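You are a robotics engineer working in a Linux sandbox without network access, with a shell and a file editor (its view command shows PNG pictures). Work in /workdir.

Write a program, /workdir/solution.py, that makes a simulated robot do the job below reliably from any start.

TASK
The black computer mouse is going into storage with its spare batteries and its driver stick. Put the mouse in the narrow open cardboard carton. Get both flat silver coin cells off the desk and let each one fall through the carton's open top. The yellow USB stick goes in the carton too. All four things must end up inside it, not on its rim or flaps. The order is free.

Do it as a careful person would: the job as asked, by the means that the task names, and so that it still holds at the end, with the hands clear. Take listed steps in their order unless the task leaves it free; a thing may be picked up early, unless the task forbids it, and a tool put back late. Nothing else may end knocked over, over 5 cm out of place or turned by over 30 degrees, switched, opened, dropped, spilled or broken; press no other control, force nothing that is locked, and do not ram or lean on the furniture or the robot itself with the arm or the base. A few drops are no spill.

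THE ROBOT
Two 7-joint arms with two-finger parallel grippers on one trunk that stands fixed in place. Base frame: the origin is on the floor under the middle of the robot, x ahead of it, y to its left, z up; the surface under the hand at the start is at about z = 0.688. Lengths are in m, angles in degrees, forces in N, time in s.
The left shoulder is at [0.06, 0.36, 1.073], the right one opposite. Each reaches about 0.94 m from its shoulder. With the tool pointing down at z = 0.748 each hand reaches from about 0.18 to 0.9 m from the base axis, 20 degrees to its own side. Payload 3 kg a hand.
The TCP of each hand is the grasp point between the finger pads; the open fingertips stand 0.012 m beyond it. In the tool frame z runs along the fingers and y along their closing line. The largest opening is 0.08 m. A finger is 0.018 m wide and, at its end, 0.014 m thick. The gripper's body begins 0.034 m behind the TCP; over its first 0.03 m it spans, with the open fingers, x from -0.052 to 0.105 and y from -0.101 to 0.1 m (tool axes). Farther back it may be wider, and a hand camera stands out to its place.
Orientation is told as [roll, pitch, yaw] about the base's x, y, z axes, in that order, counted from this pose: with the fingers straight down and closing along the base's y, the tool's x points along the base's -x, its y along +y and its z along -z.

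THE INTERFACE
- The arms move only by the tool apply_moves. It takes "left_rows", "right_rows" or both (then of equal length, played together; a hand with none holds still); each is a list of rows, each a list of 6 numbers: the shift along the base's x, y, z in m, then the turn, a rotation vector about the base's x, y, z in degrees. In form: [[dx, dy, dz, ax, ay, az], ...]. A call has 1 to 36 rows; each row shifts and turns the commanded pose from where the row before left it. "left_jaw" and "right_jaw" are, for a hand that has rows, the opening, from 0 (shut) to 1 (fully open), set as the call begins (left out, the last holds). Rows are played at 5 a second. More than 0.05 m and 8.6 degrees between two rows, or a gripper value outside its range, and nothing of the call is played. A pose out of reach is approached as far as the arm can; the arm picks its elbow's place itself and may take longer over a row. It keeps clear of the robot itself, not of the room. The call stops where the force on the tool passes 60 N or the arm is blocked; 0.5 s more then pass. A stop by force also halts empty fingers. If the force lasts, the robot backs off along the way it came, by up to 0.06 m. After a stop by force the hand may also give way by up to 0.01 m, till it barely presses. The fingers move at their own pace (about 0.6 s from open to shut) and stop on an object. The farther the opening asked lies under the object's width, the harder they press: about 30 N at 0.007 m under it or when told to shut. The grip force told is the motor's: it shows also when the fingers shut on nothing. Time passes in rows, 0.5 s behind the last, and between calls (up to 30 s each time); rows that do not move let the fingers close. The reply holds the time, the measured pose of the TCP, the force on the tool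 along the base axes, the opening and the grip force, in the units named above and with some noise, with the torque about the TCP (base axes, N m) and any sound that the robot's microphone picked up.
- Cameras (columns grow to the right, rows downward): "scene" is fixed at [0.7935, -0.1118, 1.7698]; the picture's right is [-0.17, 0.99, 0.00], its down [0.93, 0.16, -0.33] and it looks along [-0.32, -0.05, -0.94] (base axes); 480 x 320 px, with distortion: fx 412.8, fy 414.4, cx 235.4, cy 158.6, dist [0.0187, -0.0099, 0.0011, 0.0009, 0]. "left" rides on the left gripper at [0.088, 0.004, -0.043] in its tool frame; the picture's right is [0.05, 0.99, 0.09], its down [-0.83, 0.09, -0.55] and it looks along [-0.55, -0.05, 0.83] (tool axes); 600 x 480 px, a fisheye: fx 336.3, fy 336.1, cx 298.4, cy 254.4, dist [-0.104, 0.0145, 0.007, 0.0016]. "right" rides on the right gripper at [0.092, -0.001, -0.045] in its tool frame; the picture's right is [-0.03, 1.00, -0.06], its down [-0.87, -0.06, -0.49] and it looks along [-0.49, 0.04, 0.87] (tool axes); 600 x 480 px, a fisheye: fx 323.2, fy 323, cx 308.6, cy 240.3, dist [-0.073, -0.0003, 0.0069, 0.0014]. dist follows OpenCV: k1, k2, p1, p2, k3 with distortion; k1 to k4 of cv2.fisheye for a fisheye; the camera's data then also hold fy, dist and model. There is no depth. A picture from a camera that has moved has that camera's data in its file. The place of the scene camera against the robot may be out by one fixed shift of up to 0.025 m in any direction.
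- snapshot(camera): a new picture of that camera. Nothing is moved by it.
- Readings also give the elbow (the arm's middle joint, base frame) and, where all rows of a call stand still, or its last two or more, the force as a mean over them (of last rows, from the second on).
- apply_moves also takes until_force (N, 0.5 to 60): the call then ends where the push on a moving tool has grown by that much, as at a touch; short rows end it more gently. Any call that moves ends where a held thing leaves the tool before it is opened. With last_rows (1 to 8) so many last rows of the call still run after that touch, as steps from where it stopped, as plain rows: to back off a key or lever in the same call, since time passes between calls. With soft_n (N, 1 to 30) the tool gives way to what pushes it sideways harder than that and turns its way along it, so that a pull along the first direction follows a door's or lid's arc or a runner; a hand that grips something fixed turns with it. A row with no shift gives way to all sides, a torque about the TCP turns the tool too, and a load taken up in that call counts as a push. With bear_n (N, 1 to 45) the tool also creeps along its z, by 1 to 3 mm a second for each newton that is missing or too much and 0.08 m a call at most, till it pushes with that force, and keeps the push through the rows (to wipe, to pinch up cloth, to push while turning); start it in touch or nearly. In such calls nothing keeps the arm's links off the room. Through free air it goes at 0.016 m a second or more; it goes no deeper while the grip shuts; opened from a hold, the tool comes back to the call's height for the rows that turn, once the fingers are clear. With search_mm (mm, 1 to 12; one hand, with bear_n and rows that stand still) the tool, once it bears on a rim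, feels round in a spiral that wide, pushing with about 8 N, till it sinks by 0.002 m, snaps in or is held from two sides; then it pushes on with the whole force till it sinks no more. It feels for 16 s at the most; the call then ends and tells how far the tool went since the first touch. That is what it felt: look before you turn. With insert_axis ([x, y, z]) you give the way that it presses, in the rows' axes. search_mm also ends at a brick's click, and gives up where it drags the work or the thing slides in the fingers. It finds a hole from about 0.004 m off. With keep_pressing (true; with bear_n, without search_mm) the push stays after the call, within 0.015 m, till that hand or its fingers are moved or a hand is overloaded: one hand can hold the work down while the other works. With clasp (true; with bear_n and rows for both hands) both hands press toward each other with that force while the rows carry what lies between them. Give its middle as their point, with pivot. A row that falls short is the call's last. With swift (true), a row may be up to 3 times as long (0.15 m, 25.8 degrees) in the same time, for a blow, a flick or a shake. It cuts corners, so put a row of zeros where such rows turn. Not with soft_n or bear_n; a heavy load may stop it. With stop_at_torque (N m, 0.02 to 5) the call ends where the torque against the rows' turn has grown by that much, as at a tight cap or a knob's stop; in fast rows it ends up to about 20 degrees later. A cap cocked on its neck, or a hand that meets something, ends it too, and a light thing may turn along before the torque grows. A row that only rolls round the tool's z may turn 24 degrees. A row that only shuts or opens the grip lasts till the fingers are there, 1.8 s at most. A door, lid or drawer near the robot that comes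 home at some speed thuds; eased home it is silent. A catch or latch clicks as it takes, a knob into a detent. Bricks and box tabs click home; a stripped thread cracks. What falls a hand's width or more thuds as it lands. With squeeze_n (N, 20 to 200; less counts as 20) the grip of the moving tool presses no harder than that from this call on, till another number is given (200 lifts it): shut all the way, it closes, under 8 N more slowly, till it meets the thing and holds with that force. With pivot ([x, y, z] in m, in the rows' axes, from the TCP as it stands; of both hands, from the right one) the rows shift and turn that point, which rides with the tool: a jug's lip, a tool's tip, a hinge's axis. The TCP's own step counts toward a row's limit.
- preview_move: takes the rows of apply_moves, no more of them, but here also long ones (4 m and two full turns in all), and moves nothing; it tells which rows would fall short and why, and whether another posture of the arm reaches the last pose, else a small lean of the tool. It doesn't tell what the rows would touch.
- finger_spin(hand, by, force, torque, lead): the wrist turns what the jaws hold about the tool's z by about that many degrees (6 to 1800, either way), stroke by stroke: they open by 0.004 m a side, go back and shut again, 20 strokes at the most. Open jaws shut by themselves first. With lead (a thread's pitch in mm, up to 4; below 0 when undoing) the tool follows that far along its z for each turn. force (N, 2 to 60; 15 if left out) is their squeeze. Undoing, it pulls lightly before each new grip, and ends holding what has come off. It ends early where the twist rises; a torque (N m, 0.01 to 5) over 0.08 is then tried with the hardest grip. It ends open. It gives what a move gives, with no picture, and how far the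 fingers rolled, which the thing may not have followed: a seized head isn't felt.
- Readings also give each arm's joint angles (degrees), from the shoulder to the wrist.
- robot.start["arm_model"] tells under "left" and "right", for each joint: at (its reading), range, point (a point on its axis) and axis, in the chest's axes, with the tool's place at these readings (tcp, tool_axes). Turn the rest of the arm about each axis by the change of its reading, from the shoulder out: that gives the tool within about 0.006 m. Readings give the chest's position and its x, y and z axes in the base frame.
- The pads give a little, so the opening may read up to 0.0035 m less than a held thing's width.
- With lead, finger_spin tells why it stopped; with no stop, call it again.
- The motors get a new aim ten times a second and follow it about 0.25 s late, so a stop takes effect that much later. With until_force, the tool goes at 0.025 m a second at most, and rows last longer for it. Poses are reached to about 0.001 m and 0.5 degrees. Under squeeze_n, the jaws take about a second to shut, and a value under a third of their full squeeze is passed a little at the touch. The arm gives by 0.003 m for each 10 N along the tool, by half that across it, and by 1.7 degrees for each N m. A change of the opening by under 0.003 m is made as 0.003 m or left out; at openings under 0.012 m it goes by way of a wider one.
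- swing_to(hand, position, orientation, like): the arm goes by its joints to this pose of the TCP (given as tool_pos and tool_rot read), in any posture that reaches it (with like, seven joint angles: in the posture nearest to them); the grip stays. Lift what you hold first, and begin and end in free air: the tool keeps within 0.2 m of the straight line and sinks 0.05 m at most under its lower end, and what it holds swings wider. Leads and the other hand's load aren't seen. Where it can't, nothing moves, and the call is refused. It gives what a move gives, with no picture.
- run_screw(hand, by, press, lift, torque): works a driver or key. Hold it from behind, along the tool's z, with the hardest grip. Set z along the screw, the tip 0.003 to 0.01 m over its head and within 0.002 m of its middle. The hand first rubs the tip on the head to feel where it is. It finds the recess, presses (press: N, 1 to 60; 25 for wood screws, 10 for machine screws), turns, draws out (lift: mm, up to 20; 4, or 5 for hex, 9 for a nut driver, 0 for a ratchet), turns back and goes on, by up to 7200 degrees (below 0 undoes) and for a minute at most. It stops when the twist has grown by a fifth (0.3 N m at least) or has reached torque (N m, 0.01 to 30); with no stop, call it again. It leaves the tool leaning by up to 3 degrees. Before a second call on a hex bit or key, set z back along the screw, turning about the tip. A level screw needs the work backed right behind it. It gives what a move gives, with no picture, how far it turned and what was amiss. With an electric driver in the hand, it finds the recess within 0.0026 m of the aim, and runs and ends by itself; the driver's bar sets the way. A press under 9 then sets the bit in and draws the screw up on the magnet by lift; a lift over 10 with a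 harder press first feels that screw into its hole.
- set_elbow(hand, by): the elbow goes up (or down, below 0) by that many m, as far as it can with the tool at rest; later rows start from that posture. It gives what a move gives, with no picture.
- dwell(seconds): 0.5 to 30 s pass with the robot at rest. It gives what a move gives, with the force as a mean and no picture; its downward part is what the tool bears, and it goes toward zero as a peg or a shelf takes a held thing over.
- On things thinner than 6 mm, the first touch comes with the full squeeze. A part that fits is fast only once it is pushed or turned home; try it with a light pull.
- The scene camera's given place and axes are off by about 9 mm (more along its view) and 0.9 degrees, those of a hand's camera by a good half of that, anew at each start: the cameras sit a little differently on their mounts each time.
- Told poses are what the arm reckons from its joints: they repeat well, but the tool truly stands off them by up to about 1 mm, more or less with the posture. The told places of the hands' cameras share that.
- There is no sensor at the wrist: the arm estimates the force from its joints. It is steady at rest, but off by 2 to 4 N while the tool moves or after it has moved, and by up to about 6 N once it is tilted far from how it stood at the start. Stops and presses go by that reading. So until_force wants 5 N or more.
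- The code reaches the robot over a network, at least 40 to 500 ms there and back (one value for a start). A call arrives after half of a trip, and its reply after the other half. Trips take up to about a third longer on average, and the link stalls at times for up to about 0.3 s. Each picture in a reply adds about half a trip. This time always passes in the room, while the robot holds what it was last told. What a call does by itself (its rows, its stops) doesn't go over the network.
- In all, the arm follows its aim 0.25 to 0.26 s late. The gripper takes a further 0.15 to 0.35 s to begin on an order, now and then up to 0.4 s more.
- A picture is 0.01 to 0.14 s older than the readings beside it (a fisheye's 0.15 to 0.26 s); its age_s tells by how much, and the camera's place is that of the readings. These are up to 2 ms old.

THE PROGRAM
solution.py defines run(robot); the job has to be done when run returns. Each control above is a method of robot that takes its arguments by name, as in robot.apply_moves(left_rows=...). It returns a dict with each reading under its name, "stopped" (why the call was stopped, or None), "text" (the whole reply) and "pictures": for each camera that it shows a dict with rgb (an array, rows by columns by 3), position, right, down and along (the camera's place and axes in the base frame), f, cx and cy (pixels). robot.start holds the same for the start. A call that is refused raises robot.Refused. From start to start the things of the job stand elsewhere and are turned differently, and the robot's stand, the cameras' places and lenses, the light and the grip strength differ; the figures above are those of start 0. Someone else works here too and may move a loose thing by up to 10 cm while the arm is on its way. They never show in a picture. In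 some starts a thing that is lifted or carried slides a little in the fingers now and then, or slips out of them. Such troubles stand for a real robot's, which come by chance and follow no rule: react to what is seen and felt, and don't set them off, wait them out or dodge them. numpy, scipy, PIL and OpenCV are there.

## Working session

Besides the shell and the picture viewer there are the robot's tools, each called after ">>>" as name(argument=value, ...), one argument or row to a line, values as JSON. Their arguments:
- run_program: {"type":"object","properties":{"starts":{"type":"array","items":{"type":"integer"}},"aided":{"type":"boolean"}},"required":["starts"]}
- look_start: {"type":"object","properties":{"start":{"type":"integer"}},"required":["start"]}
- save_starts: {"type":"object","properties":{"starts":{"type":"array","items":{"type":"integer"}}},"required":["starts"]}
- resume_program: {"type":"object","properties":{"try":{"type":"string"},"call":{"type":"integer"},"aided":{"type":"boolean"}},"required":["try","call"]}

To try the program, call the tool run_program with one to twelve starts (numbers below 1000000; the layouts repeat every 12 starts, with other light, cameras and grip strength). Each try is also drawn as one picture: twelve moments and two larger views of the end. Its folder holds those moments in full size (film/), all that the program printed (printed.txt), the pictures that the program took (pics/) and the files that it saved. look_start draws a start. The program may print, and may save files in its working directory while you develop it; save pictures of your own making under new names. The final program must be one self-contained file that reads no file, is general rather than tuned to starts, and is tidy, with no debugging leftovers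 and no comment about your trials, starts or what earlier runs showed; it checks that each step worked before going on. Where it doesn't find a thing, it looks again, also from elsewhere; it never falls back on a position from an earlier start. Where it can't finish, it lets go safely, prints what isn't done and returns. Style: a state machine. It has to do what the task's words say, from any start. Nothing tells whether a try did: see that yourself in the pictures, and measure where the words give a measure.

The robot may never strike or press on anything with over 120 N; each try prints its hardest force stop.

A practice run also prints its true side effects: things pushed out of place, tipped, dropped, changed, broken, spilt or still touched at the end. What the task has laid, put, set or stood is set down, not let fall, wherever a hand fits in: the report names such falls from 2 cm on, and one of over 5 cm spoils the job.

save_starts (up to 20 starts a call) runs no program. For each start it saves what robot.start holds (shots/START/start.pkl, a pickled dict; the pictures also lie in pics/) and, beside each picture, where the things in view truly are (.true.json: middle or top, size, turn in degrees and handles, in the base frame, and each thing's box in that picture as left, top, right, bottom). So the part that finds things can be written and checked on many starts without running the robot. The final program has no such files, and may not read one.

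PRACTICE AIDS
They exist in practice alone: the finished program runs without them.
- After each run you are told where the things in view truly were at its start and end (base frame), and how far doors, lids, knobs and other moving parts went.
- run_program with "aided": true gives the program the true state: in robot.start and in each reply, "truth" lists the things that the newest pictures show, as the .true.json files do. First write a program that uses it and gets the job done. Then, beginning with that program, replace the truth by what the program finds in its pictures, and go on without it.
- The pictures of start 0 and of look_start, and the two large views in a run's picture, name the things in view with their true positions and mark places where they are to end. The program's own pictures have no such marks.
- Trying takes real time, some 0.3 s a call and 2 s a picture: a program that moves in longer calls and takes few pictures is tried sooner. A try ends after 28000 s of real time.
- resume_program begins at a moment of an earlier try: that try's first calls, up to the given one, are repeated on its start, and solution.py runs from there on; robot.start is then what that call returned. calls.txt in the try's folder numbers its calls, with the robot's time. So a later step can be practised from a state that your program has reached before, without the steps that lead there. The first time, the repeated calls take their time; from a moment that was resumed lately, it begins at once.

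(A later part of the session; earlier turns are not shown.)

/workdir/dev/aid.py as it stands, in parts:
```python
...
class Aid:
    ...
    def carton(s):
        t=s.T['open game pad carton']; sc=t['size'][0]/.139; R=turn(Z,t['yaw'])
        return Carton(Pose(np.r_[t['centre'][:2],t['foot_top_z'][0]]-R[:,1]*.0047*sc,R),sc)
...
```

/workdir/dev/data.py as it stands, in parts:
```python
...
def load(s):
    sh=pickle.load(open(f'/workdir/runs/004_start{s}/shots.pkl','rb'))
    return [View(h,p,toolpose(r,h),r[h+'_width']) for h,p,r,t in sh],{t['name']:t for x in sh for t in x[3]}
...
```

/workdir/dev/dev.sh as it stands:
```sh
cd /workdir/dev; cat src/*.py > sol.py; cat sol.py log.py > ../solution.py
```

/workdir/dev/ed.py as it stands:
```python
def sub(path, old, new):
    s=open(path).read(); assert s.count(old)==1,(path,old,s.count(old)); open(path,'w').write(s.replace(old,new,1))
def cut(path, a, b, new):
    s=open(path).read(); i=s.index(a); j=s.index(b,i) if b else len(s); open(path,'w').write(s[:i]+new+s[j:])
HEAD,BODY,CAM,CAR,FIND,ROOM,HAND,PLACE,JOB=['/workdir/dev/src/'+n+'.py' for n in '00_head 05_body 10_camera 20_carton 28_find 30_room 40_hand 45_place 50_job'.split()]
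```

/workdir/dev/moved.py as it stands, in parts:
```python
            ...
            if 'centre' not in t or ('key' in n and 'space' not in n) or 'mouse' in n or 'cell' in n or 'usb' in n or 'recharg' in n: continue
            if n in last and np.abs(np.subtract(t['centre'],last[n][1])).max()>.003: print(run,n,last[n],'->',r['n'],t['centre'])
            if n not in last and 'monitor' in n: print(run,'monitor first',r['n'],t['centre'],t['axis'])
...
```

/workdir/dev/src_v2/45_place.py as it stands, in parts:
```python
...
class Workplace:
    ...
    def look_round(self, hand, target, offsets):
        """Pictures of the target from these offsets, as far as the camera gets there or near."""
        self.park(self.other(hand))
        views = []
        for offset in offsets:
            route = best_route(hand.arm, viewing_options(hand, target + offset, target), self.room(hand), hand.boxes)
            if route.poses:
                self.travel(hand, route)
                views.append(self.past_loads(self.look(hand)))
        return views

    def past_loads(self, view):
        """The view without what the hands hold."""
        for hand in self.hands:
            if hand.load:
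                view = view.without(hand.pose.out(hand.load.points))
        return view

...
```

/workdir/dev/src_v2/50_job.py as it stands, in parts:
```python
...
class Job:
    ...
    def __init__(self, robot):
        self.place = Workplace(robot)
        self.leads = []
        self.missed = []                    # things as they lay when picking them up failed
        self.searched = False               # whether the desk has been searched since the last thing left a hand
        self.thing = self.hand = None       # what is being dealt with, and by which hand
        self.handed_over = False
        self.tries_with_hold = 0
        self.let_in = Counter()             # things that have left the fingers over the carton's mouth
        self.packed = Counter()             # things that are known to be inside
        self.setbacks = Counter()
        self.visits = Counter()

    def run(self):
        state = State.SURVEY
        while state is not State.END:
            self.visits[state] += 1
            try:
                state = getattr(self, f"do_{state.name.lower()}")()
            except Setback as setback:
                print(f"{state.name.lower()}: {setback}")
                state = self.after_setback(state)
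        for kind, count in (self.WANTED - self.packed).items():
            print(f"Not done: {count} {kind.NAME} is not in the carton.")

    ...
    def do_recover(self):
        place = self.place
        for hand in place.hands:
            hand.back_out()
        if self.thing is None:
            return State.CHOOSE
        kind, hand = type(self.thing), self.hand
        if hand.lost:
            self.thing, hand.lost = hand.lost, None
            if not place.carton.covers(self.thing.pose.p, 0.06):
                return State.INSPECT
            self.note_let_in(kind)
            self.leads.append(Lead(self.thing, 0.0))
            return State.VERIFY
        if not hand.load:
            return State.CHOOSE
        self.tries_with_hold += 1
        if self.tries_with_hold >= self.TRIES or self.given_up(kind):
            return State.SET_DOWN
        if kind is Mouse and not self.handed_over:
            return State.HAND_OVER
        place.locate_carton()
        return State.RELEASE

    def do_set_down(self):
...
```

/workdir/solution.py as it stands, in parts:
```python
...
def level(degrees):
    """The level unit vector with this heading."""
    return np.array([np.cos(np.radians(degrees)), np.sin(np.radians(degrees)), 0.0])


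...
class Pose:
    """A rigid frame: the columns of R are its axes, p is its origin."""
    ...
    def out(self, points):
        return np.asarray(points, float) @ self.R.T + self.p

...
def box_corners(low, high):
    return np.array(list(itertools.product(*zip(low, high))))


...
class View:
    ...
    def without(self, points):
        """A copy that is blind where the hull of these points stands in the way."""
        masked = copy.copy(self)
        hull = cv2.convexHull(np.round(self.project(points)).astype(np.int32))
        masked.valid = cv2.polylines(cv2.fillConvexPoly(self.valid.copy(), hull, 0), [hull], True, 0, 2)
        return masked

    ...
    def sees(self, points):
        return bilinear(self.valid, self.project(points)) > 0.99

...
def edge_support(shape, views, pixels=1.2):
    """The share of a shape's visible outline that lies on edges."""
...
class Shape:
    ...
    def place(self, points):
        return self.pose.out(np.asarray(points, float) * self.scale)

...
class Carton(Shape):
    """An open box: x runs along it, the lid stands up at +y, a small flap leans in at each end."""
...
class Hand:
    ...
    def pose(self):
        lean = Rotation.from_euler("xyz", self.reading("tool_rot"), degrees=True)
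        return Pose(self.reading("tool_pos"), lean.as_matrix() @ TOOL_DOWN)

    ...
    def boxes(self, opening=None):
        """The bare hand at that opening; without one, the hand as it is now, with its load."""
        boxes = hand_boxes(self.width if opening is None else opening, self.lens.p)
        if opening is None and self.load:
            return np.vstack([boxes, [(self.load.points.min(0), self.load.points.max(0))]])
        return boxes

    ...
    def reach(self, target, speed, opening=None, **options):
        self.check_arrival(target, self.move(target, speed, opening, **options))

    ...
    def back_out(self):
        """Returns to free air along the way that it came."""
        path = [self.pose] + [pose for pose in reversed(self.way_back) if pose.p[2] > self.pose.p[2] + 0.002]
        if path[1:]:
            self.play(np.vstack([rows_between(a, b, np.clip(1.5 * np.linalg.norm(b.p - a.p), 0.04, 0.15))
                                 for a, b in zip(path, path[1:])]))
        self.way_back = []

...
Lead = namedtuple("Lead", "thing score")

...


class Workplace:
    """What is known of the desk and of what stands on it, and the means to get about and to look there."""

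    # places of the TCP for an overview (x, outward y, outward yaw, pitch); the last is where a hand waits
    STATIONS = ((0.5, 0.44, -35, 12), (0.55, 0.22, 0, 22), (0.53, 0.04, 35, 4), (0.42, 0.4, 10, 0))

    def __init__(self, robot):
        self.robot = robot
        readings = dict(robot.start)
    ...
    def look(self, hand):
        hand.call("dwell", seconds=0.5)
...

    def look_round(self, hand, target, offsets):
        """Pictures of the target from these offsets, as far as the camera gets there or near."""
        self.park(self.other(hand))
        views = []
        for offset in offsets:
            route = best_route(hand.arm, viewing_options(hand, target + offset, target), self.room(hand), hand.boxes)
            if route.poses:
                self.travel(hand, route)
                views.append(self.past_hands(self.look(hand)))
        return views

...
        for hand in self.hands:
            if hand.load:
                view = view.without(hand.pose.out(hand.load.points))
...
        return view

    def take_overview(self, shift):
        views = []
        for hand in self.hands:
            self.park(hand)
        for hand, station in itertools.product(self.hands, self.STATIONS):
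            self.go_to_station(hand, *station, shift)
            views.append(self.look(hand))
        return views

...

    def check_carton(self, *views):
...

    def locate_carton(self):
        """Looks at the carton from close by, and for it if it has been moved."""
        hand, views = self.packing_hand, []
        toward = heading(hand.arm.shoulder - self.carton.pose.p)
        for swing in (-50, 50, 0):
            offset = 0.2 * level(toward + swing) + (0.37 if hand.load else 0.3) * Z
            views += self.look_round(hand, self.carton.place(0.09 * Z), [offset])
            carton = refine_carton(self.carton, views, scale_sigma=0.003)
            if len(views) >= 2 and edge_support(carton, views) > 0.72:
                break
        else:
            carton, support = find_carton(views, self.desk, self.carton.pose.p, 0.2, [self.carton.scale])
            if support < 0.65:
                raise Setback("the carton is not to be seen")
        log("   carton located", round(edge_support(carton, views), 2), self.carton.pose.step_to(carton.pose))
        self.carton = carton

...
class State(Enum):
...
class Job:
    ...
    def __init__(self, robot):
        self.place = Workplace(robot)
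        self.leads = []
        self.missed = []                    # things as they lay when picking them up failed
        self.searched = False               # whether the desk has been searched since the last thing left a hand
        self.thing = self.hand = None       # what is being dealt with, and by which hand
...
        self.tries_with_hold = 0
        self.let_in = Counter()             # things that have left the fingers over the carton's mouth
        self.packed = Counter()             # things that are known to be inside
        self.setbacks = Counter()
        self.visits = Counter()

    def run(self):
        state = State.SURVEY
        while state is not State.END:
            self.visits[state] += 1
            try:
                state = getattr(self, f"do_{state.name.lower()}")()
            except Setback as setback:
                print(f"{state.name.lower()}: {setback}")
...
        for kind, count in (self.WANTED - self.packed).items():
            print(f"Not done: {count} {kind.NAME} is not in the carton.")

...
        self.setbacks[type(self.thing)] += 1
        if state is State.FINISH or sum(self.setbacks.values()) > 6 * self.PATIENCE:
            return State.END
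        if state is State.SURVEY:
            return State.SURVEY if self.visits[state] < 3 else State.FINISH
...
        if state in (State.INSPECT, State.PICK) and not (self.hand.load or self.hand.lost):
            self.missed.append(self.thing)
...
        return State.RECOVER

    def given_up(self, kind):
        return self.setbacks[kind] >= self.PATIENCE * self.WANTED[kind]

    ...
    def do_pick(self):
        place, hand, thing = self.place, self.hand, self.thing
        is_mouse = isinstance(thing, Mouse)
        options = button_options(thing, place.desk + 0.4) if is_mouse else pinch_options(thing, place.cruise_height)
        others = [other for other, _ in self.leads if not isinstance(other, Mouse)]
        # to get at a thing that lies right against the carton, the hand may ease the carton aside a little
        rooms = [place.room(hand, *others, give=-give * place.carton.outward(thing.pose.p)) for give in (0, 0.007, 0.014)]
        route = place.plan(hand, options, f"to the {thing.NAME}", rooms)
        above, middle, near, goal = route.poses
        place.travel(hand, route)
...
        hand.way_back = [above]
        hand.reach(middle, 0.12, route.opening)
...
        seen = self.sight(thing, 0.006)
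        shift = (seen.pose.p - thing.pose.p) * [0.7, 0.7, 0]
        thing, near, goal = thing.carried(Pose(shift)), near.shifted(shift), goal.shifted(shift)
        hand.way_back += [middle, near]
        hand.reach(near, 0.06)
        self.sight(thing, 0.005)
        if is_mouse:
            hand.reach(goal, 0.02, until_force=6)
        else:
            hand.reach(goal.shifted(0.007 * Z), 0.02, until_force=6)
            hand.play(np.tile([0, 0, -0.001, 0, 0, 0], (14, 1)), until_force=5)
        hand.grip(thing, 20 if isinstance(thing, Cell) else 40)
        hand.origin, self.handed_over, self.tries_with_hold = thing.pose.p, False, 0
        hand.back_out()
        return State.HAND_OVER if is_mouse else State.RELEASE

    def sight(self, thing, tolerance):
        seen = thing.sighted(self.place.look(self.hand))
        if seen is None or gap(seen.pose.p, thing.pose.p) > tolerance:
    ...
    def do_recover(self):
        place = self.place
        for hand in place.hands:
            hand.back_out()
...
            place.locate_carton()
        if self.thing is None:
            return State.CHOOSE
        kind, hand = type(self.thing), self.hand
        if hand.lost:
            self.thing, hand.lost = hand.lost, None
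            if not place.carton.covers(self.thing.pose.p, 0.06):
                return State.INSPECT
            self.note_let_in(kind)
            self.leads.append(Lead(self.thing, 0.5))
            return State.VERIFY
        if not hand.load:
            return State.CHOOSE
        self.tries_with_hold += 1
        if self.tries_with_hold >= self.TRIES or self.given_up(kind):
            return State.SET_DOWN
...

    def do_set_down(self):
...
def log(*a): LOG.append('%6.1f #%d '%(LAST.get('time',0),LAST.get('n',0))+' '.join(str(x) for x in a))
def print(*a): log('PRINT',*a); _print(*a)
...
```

```bash
cd /workdir && cat > dev/e.py <<'EOF'
exec(open('/workdir/dev/ed.py').read())
cut(PLACE,"    def check_carton","    def locate_carton",'''    def check_carton(self, *views):
        """Makes sure that the carton's outline fits the pictures clearly better in its known place than beside it."""
        beside = [Carton(self.carton.pose @ Pose(0.012 * level(way)), self.carton.scale) for way in range(45, 360, 90)]
        gains = [edge_support(self.carton, [view], 1.5) - edge_support(other, [view], 1.5)
                 for view in map(self.past_hands, views) if view.sees(self.carton.points).mean() > 0.5
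                 for other in beside]
        log("   carton support", np.round(np.reshape(gains, (-1, 4)).mean(1), 2))
        if gains and np.mean(gains) < 0.125:
            raise CartonMoved("the carton is no longer where it was")

''')
cut(PLACE,"    def past_loads","    def take_overview",'''    def past_hands(self, view):
        """The view without the other hand and without what the hands hold."""
        for hand in self.hands:
            if hand.load:
                view = view.without(hand.pose.out(hand.load.points))
            if hand.name != view.hand and view.sees(hand.pose.p):
                view = view.without(hand.pose.out(np.vstack([box_corners(*box) for box in hand.boxes()])))
        return view

''')
sub(PLACE,"self.past_loads(self.look","self.past_hands(self.look")
sub(PLACE,'''class Workplace:''','''class CartonMoved(Setback):
    """The carton has to be found anew."""


class Workplace:''')
sub(JOB,'''        hand.way_back = [above]
        hand.reach(middle, 0.12, route.opening)
''','''        place.check_carton(place.look(hand), place.look(place.other(hand)))
        hand.way_back = [above]
        hand.reach(middle, 0.12, route.opening)
        place.check_carton(place.look(place.other(hand)))
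''')
sub(JOB,"state = self.after_setback(state)","state = self.after_setback(state, setback)")
cut(JOB,"    def after_setback","    def given_up",'''    def after_setback(self, state, setback):
        self.setbacks[type(self.thing)] += 1
        if state is State.FINISH or sum(self.setbacks.values()) > 6 * self.PATIENCE:
            return State.END
        if state is State.SURVEY:
            return State.SURVEY if self.visits[state] < 3 else State.FINISH
        self.carton_in_doubt |= isinstance(setback, CartonMoved) or (state is State.RELEASE and not self.hand.lost)
        if state in (State.INSPECT, State.PICK) and not (self.hand.load or self.hand.lost):
            self.missed.append(self.thing)
            self.leads.append(Lead(self.thing, 0.8))
        return State.RECOVER

''')
sub(JOB,'''        self.handed_over = False
        self.tries''','''        self.handed_over = self.carton_in_doubt = False
        self.tries''')
sub(JOB,'''            hand.back_out()
        if self.thing is None:''','''            hand.back_out()
        if self.carton_in_doubt:
            self.carton_in_doubt = False
            place.locate_carton()
        if self.thing is None:''')
sub(JOB,'''        if kind is Mouse and not self.handed_over:
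            return State.HAND_OVER
        place.locate_carton()
        return State.RELEASE
''','''        return State.HAND_OVER if kind is Mouse and not self.handed_over else State.RELEASE
''')
EOF
python3 dev/e.py; sh dev/dev.sh; python3 -c "
import ast;ast.parse(open('/workdir/solution.py').read())"; cat > dev/brief.py <<'EOF'
# brief.py RUN... : one short block per run
import sys,re,numpy as np
for run in sys.argv[1:]:
    L=open(f'/workdir/runs/{run}/log.txt').read().split('\n')
    num=lambda s:[float(x) for x in re.findall(r'-?\d+\.?\d*',s)]
    sup=[(np.mean(num(l.split('support')[1]) or [9]),l.split()[1]) for l in L if 'carton support' in l]
    F=sorted([(round(np.linalg.norm(num(l.split(' F ')[1].split(']')[0]))),l.split()[1],l.split()[2]) for l in L if ' F [' in l and 'stopped in row' not in l],reverse=True)[:2]
    print(run,'sup',[(round(a,2),b) for a,b in sorted(sup)[:2]],'F',F,'plans',[int(num(l.split('plan')[1])[0]) for l in L if '> plan' in l],'in',[num(l.split('inside')[1])[:3] for l in L if ' inside ' in l],'refit',[l.split()[-2] for l in L if 'refit' in l],'search',sum('do_search' in l for l in L),'ref',sum('REFUSED' in l for l in L))
EOF
sed -i 's/^    print(run,/    print(*[str(x).replace("np.float64","").replace(" ","").replace("\\x27","") for x in (run,/; s/for l in L))$/for l in L))])/' dev/brief.py; python3 dev/brief.py 017_start1
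```

```text
017_start1 sup [((0.73),#58),((0.77),#157)] F [(3,#200,swing),(3,#196,apply)] plans [105,173,0,17,207,2,169,8,144] in [[1.0,0.0,0.0],[1.0,0.054,0.087],[2.0,0.067,0.018],[1.0,0.009,0.93]] refit [0.74,0.89,0.91] search 0 ref 2
```

>>> run_program(
  starts=[3,4,6,8,9,14],
  aided=true,
)

```text
start 3: the program ran to its end; ended at 469 s after 280 calls; force stops 0; side effects: none; picture: runs/018_start3/film.png
truly, at the start (base frame, m): mouse middle [0.519, -0.329, 0.805], turned -77.0 degrees; open game pad carton middle [0.69, 0.49, 0.892], turned 87.0 degrees; old coin cell middle [0.423, 0.28, 0.786], turned -80.0 degrees; coin cell middle [0.427, 0.21, 0.786], turned 10.0 degrees; usb stick middle [0.493, 0.266, 0.788], turned 123.0 degrees
truly, at the end (base frame, m): mouse middle [0.684, 0.489, 0.845], turned -93.0 degrees; open game pad carton middle [0.69, 0.49, 0.892], turned 87.0 degrees; microphone gain knob middle [0.455, -0.474, 1.024], turned to 0.0 degrees (shut 0.0, open 240.0); microphone middle [0.454, -0.469, 0.975], turned to -0.1 degrees (shut -20.0, open 30.0); microphone light button middle [0.424, -0.514, 0.972], slid to -0.0 (shut 0.0, open 0.002); microphone mute button middle [0.429, -0.53, 0.975], slid to -0.0 (shut 0.0, open 0.002)
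truly, parts that move: microphone gain knob turns from 0 (shut) to 240 (open) degrees: 0 at the start, 0 to 0 on the way, 0 at the end; microphone turns from -20 (shut) to 30 (open) degrees: -0.1 at the start, -0.1 to -0.1 on the way, -0.1 at the end; microphone arm upper link turns from -5 (shut) to 70 (open) degrees: 0 at the start, 0 to 0 on the way, 0 at the end; microphone light button slides from 0 (shut) to 2 (open) mm: -0 at the start, -0 to -0 on the way, -0 at the end; microphone mute button slides from 0 (shut) to 2 (open) mm: -0 at the start, -0 to -0 on the way, -0 at the end; monitor screen turns from -4 (shut) to 16 (open) degrees: -0.1 at the start, -0.1 to -0.1 on the way, -0.1 at the end; front keyboard backtick key slides from 0 (shut) to 4 (open) mm: -0 at the start, -0 to -0 on the way, -0 at the end; rear keyboard left control key slides from 0 (shut) to 4 (open) mm: -0 at the start, -0 to -0 on the way, -0 at the end

start 4: the program ran to its end; ended at 519 s after 326 calls; force stops 0; side effects: none; picture: runs/018_start4/film.png
truly, at the start (base frame, m): mouse middle [0.564, -0.567, 0.816], turned -82.0 degrees; open game pad carton middle [0.78, 0.244, 0.906], turned 67.0 degrees; old coin cell middle [0.567, 0.17, 0.796], turned -98.0 degrees; coin cell middle [0.502, 0.194, 0.796], turned 144.0 degrees; usb stick middle [0.589, 0.028, 0.799], turned -171.0 degrees; front keyboard r key middle [0.589, -0.191, 0.823], slid to -0.0 (shut 0.0, open 0.004); front keyboard e key middle [0.586, -0.171, 0.823], slid to -0.0 (shut 0.0, open 0.004); front keyboard f key middle [0.569, -0.199, 0.823], slid to -0.0 (shut 0.0, open 0.004); front keyboard t key middle [0.592, -0.212, 0.823], slid to -0.0 (shut 0.0, open 0.004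); front keyboard d key middle [0.567, -0.179, 0.823], slid to -0.0 (shut 0.0, open 0.004); front keyboard four key middle [0.608, -0.178, 0.824], slid to -0.0 (shut 0.0, open 0.004); front keyboard five key middle [0.611, -0.199, 0.824], slid to -0.0 (shut 0.0, open 0.004); front keyboard g key middle [0.572, -0.22, 0.823], slid to -0.0 (shut 0.0, open 0.004); front keyboard c key middle [0.548, -0.192, 0.823], slid to -0.0 (shut 0.0, open 0.004); front keyboard three key middle [0.605, -0.158, 0.824], slid to -0.0 (shut 0.0, open 0.004); front keyboard v key middle [0.55, -0.212, 0.823], slid to -0.0 (shut 0.0, open 0.004)
truly, at the end (base frame, m): mouse middle [0.792, 0.266, 0.831], turned -51.0 degrees; open game pad carton middle [0.786, 0.249, 0.906], turned 70.0 degrees; usb stick middle [0.785, 0.218, 0.802], turned -103.0 degrees; microphone gain knob middle [0.488, -0.711, 1.04], turned to 0.0 degrees (shut 0.0, open 240.0); microphone middle [0.487, -0.705, 0.99], turned to -0.0 degrees (shut -20.0, open 30.0)
truly, parts that move: front keyboard r key slides from 0 (shut) to 4 (open) mm: -0 at the start, -0 to -0 on the way, -0 at the end; front keyboard e key slides from 0 (shut) to 4 (open) mm: -0 at the start, -0 to -0 on the way, -0 at the end; front keyboard f key slides from 0 (shut) to 4 (open) mm: -0 at the start, -0 to -0 on the way, -0 at the end; front keyboard t key slides from 0 (shut) to 4 (open) mm: -0 at the start, -0 to -0 on the way, -0 at the end; front keyboard d key slides from 0 (shut) to 4 (open) mm: -0 at the start, -0 to -0 on the way, -0 at the end; front keyboard four key slides from 0 (shut) to 4 (open) mm: -0 at the start, -0 to -0 on the way, -0 at the end; front keyboard five key slides from 0 (shut) to 4 (open) mm: -0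 at the start, -0 to -0 on the way, -0 at the end; front keyboard g key slides from 0 (shut) to 4 (open) mm: -0 at the start, -0 to -0 on the way, -0 at the end
pick: the coin cell is no longer where it was

start 6: the program ran to its end; ended at 432 s after 236 calls; force stops 0; side effects: none; picture: runs/018_start6/film.png
truly, at the start (base frame, m): mouse middle [0.419, -0.37, 0.819], turned -88.0 degrees; open game pad carton middle [0.685, 0.287, 0.909], turned 54.0 degrees; old coin cell middle [0.382, 0.272, 0.799], turned 135.0 degrees; coin cell middle [0.383, 0.384, 0.799], turned -149.0 degrees; usb stick middle [0.487, 0.213, 0.802], turned 99.0 degrees; monitor screen middle [0.776, -0.282, 1.067], turned to -0.1 degrees (shut -4.0, open 16.0)
truly, at the end (base frame, m): mouse middle [0.676, 0.286, 0.857], turned -125.0 degrees; open game pad carton middle [0.685, 0.287, 0.909], turned 55.0 degrees; microphone gain knob middle [0.343, -0.531, 1.043], turned to 0.0 degrees (shut 0.0, open 240.0); microphone middle [0.342, -0.526, 0.994], turned to -0.0 degrees (shut -20.0, open 30.0); monitor screen middle [0.776, -0.282, 1.067], turned to -0.1 degrees (shut -4.0, open 16.0)
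truly, parts that move: monitor screen turns from -4 (shut) to 16 (open) degrees: -0.1 at the start, -0.1 to -0.1 on the way, -0.1 at the end; microphone gain knob turns from 0 (shut) to 240 (open) degrees: 0 at the start, 0 to 0 on the way, 0 at the end; microphone turns from -20 (shut) to 30 (open) degrees: -0 at the start, -0 to -0 on the way, -0 at the end; monitor power button slides from 0 (shut) to 2 (open) mm: -0 at the start, -0 to -0 on the way, -0 at the end; microphone light button slides from 0 (shut) to 2 (open) mm: -0 at the start, -0 to -0 on the way, -0 at the end; microphone mute button slides from 0 (shut) to 2 (open) mm: -0 at the start, -0 to -0 on the way, -0 at the end; rear keyboard left control key slides from 0 (shut) to 4 (open) mm: -0 at the start, -0 to -0 on the way, -0 at the end; battery tester test button slides from 0 (shut) to 2 (open) mm: -0 at the start, -0 to -0 on the way, -0 at the end

start 8: the program ran to its end; ended at 440 s after 245 calls; force stops 0; side effects: none; picture: runs/018_start8/film.png
truly, at the start (base frame, m): mouse middle [0.515, -0.578, 0.779], turned -87.0 degrees; open game pad carton middle [0.55, 0.141, 0.866], turned 65.0 degrees; old coin cell middle [0.679, 0.056, 0.76], turned -157.0 degrees; coin cell middle [0.699, 0.026, 0.76], turned -179.0 degrees; usb stick middle [0.601, -0.018, 0.763], turned 159.0 degrees; monitor screen middle [0.859, -0.494, 1.017], turned to -0.1 degrees (shut -4.0, open 16.0); front keyboard seven key middle [0.597, -0.271, 0.786], slid to -0.0 (shut 0.0, open 0.004); front keyboard six key middle [0.596, -0.251, 0.786], slid to -0.0 (shut 0.0, open 0.004); front keyboard y key middle [0.577, -0.262, 0.786], slid to -0.0 (shut 0.0, open 0.004);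 front keyboard u key middle [0.577, -0.281, 0.786], slid to -0.0 (shut 0.0, open 0.004); front keyboard f five key middle [0.616, -0.26, 0.787], slid to -0.0 (shut 0.0, open 0.004); front keyboard eight key middle [0.597, -0.29, 0.786], slid to -0.0 (shut 0.0, open 0.004); front keyboard f six key middle [0.617, -0.28, 0.787], slid to -0.0 (shut 0.0, open 0.004); front keyboard t key middle [0.576, -0.242, 0.786], slid to -0.0 (shut 0.0, open 0.004); front keyboard five key middle [0.595, -0.231, 0.786], slid to -0.0 (shut 0.0, open 0.004); front keyboard h key middle [0.557, -0.267, 0.786], slid to -0.0 (shut 0.0, open 0.004)
truly, at the end (base frame, m): mouse middle [0.533, 0.103, 0.814], turned -108.0 degrees; open game pad carton middle [0.554, 0.137, 0.866], turned 62.0 degrees; old coin cell middle [0.56, 0.131, 0.764], turned -117.0 degrees; coin cell middle [0.535, 0.134, 0.764], turned 2.0 degrees; usb stick middle [0.584, 0.159, 0.767], turned 0.0 degrees; microphone gain knob middle [0.43, -0.707, 0.994], turned to 0.0 degrees (shut 0.0, open 240.0); microphone middle [0.43, -0.702, 0.946], turned to -0.1 degrees (shut -20.0, open 30.0)
truly, parts that move: monitor screen turns from -4 (shut) to 16 (open) degrees: -0.1 at the start, -0.1 to -0.1 on the way, -0.1 at the end; front keyboard seven key slides from 0 (shut) to 4 (open) mm: -0 at the start, -0 to -0 on the way, -0 at the end; front keyboard six key slides from 0 (shut) to 4 (open) mm: -0 at the start, -0 to -0 on the way, -0 at the end; front keyboard y key slides from 0 (shut) to 4 (open) mm: -0 at the start, -0 to -0 on the way, -0 at the end; front keyboard u key slides from 0 (shut) to 4 (open) mm: -0 at the start, -0 to -0 on the way, -0 at the end; front keyboard f five key slides from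 0 (shut) to 4 (open) mm: -0 at the start, -0 to -0 on the way, -0 at the end; front keyboard eight key slides from 0 (shut) to 4 (open) mm: -0 at the start, -0 to -0 on the way, -0 at the end; front keyboard f six key slides from 0 (shut) to 4 (open) mm: -0 at the start, -0 to -0 on the way, -0 at the end

start 9: the program ran to its end; ended at 460 s after 301 calls; force stops 0; side effects: none; picture: runs/018_start9/film.png
truly, at the start (base frame, m): mouse middle [0.532, -0.479, 0.719], turned -81.0 degrees; open game pad carton middle [0.75, 0.101, 0.796], turned -119.0 degrees; old coin cell middle [0.499, 0.188, 0.702], turned 110.0 degrees; coin cell middle [0.501, -0.031, 0.702], turned 166.0 degrees; usb stick middle [0.567, 0.038, 0.704], turned 124.0 degrees; monitor screen middle [0.831, -0.372, 0.933], turned to -0.0 degrees (shut -4.0, open 16.0); front keyboard f ten key middle [0.606, -0.281, 0.726], slid to -0.0 (shut 0.0, open 0.003); front keyboard f eleven key middle [0.609, -0.298, 0.726], slid to -0.0 (shut 0.0, open 0.003); front keyboard equal key middle [0.589, -0.283, 0.726], slid to -0.0 (shut 0.0, open 0.003); front keyboard backspace key middle [0.593, -0.309, 0.726], slid to -0.0 (shut 0.0, open 0.003); front keyboard f nine key middle [0.604, -0.263, 0.726], slid to -0.0 (shut 0.0, open 0.003); front keyboard f twelve key middle [0.611, -0.316, 0.726], slid to -0.0 (shut 0.0, open 0.003); front keyboard minus key middle [0.586, -0.266, 0.726], slid to -0.0 (shut 0.0, open 0.003); front keyboard right bracket key middle [0.573, -0.295, 0.725], slid to -0.0 (shut 0.0, open 0.003); front keyboard left bracket key middle [0.57, -0.277, 0.725], slid to -0.0 (shut 0.0, open 0.003); front keyboard backslash key middle [0.576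, -0.316, 0.725], slid to -0.0 (shut 0.0, open 0.003)
truly, at the end (base frame, m): mouse middle [0.747, 0.091, 0.749], turned 61.0 degrees; open game pad carton middle [0.749, 0.102, 0.796], turned -119.0 degrees; old coin cell middle [0.758, 0.16, 0.704], turned 101.0 degrees; usb stick middle [0.769, 0.137, 0.706], turned -34.0 degrees; microphone gain knob middle [0.468, -0.602, 0.912], turned to 0.0 degrees (shut 0.0, open 240.0); microphone middle [0.467, -0.598, 0.869], turned to -0.1 degrees (shut -20.0, open 30.0); microphone light button middle [0.438, -0.635, 0.866], slid to -0.0 (shut 0.0, open 0.002); microphone mute button middle [0.441, -0.65, 0.869], slid to -0.0 (shut 0.0, open 0.002); front keyboard right arrow key middle [0.532, -0.385, 0.725], slid to -0.0 (shut 0.0, open 0.003); front keyboard down arrow key middle [0.53, -0.368, 0.725], slid to -0.0 (shut 0.0, open 0.003); front keyboard left arrow key middle [0.527, -0.35, 0.725], slid to -0.0 (shut 0.0, open 0.003); front keyboard right control key middle [0.524, -0.326, 0.725], slid to -0.0 (shut 0.0, open 0.003); front keyboard up arrow key middle [0.547, -0.365, 0.725], slid to -0.0 (shut 0.0, open 0.003); front keyboard menu key middle [0.52, -0.304, 0.725], slid to -0.0 (shut 0.0, open 0.003); front keyboard right shift key middle [0.539, -0.311, 0.725], slid to -0.0 (shut 0.0, open 0.003); front keyboard function key middle [0.517, -0.283, 0.725], slid to -0.0 (shut 0.0, open 0.003)
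truly, parts that move: monitor screen turns from -4 (shut) to 16 (open) degrees: -0 at the start, -0 to -0 on the way, -0 at the end; front keyboard f ten key slides from 0 (shut) to 3 (open) mm: -0 at the start, -0 to -0 on the way, -0 at the end; front keyboard f eleven key slides from 0 (shut) to 3 (open) mm: -0 at the start, -0 to -0 on the way, -0 at the end; front keyboard equal key slides from 0 (shut) to 3 (open) mm: -0 at the start, -0 to -0 on the way, -0 at the end; front keyboard backspace key slides from 0 (shut) to 3 (open) mm: -0 at the start, -0 to -0 on the way, -0 at the end; front keyboard f nine key slides from 0 (shut) to 3 (open) mm: -0 at the start, -0 to -0 on the way, -0 at the end; front keyboard f twelve key slides from 0 (shut) to 3 (open) mm: -0 at the start, -0 to -0 on the way, -0 at the end; front keyboard minus key slides from 0 (shut) to 3 (open) mm: -0 at the start, -0 to -0 on the way, -0 at the end
pick: the coin cell is no longer where it was
pick: the mouse slipped out of the fingers
release: the mouse has shifted in the fingers

start 14: the program ran to its end; ended at 559 s after 317 calls; force stops 0; side effects: none; picture: runs/018_start14/film.png
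truly, at the start (base frame, m): mouse middle [0.676, -0.359, 0.818], turned -78.0 degrees; open game pad carton middle [0.798, 0.316, 0.908], turned 127.0 degrees; old coin cell middle [0.704, 0.246, 0.799], turned -166.0 degrees; coin cell middle [0.561, 0.3, 0.799], turned -136.0 degrees; usb stick middle [0.661, 0.241, 0.802], turned -157.0 degrees; microphone gain knob middle [0.611, -0.505, 1.041], turned to 0.0 degrees (shut 0.0, open 240.0); front keyboard function key middle [0.644, -0.135, 0.826], slid to -0.0 (shut 0.0, open 0.004); front keyboard right alt key middle [0.639, -0.11, 0.826], slid to -0.0 (shut 0.0, open 0.004); front keyboard menu key middle [0.65, -0.16, 0.826], slid to -0.0 (shut 0.0, open 0.004); front keyboard right control key middle [0.655, -0.184, 0.826], slid to -0.0 (shut 0.0, open 0.004); front keyboard slash key middle [0.664, -0.128, 0.826], slid to -0.0 (shut 0.0, open 0.004); front keyboard dot key middle [0.66, -0.108, 0.826], slid to -0.0 (shut 0.0, open 0.004); front keyboard right shift key middle [0.672, -0.165, 0.826], slid to -0.0 (shut 0.0, open 0.004); front keyboard comma key middle [0.655, -0.088, 0.826], slid to -0.0 (shut 0.0, open 0.004); front keyboard left arrow key middle [0.661, -0.212, 0.826], slid to -0.0 (shut 0.0, open 0.004); front keyboard m key middle [0.651, -0.068, 0.826], slid to -0.0 (shut 0.0, open 0.004)
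truly, at the end (base frame, m): mouse middle [0.777, 0.335, 0.854], turned -53.0 degrees; open game pad carton middle [0.796, 0.319, 0.908], turned 127.0 degrees; old coin cell middle [0.782, 0.303, 0.803], turned 40.0 degrees; coin cell middle [0.792, 0.374, 0.803], turned 43.0 degrees; usb stick middle [0.808, 0.309, 0.807], turned -99.0 degrees; microphone gain knob middle [0.611, -0.505, 1.041], turned to 0.0 degrees (shut 0.0, open 240.0); microphone middle [0.61, -0.5, 0.991], turned to -0.0 degrees (shut -20.0, open 30.0); microphone light button middle [0.579, -0.546, 0.988], slid to -0.0 (shut 0.0, open 0.002); microphone mute button middle [0.584, -0.562, 0.991], slid to -0.0 (shut 0.0, open 0.002)
truly, parts that move: microphone gain knob turns from 0 (shut) to 240 (open) degrees: 0 at the start, 0 to 0 on the way, 0 at the end; front keyboard function key slides from 0 (shut) to 4 (open) mm: -0 at the start, -0 to -0 on the way, -0 at the end; front keyboard right alt key slides from 0 (shut) to 4 (open) mm: -0 at the start, -0 to -0 on the way, -0 at the end; front keyboard menu key slides from 0 (shut) to 4 (open) mm: -0 at the start, -0 to -0 on the way, -0 at the end; front keyboard right control key slides from 0 (shut) to 4 (open) mm: -0 at the start, -0 to -0 on the way, -0 at the end; front keyboard slash key slides from 0 (shut) to 4 (open) mm: -0 at the start, -0 to -0 on the way, -0 at the end; front keyboard dot key slides from 0 (shut) to 4 (open) mm: -0 at the start, -0 to -0 on the way, -0 at the end; front keyboard right shift key slides from 0 (shut) to 4 (open) mm: -0 at the start, -0 to -0 on the way, -0 at the end
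pick: the coin cell is no longer where it was
```

```bash
cd /workdir && wc -l dev/src/*.py && python3 dev/brief.py 018_start{3,4,6,8,9,14}
```

```text
   85 dev/src/00_head.py
  128 dev/src/05_body.py
  206 dev/src/10_camera.py
  274 dev/src/20_carton.py
  189 dev/src/28_find.py
  242 dev/src/30_room.py
  135 dev/src/40_hand.py
  232 dev/src/45_place.py
  280 dev/src/50_job.py
 1771 total
018_start3 sup [((0.3),#103),((0.3),#219)] F [(6,#206,apply),(5,#212,swing)] plans [1,180,2,182,1,210,39,154] in [[1.0,0.001,0.0],[2.0,0.002,0.155],[2.0,0.034,0.13],[0.0,0.0,0.562]] refit [0.73,0.83,0.95] search 1 ref 1
018_start4 sup [((0.3),#85),((0.31),#131)] F [(6,#282,apply),(5,#167,apply)] plans [0,0,201,0,201,2,232,14,159] in [[1.0,0.001,0.0],[1.0,0.0,0.048],[1.0,0.022,0.103],[0.0,0.004,0.495]] refit [0.81,0.81,0.92] search 1 ref 1
018_start6 sup [((0.28),#224),((0.29),#108)] F [(4,#212,swing),(4,#207,apply)] plans [11,184,15,179,0,214,14,168] in [[1.0,0.0,0.0],[2.0,0.001,0.048],[2.0,0.037,0.039],[0.0,0.001,0.82]] refit [0.76,0.81,0.87] search 0 ref 1
018_start8 sup [((0.32),#63),((0.33),#160)] F [(4,#67,apply),(4,#64,apply)] plans [13,179,3,178,10,207,9,152] in [[1.0,0.0,0.0],[2.0,0.0,0.02],[2.0,0.04,0.147],[0.0,0.09,0.748]] refit [0.8,0.83,0.85] search 0 ref 2
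018_start9 sup [((0.29),#290),((0.3),#293)] F [(4,#30,swing),(4,#251,swing)] plans [0,2,162,0,162,4,209,8,8,137,137] in [[1.0,0.0,0.0],[2.0,0.0,0.023],[2.0,0.12,0.264],[1.0,0.083,0.802]] refit [0.78,0.84,0.89,0.9] search 0 ref 0
018_start14 sup [((0.28),#163),((0.28),#84)] F [(3,#98,swing),(3,#74,swing)] plans [11,197,0,20,223,9,198,53,155] in [[1.0,0.0,0.0],[0.0,0.055,0.24],[1.0,0.044,0.029],[0.0,0.033,0.546]] refit [0.74,0.84,0.84] search 1 ref 0
```

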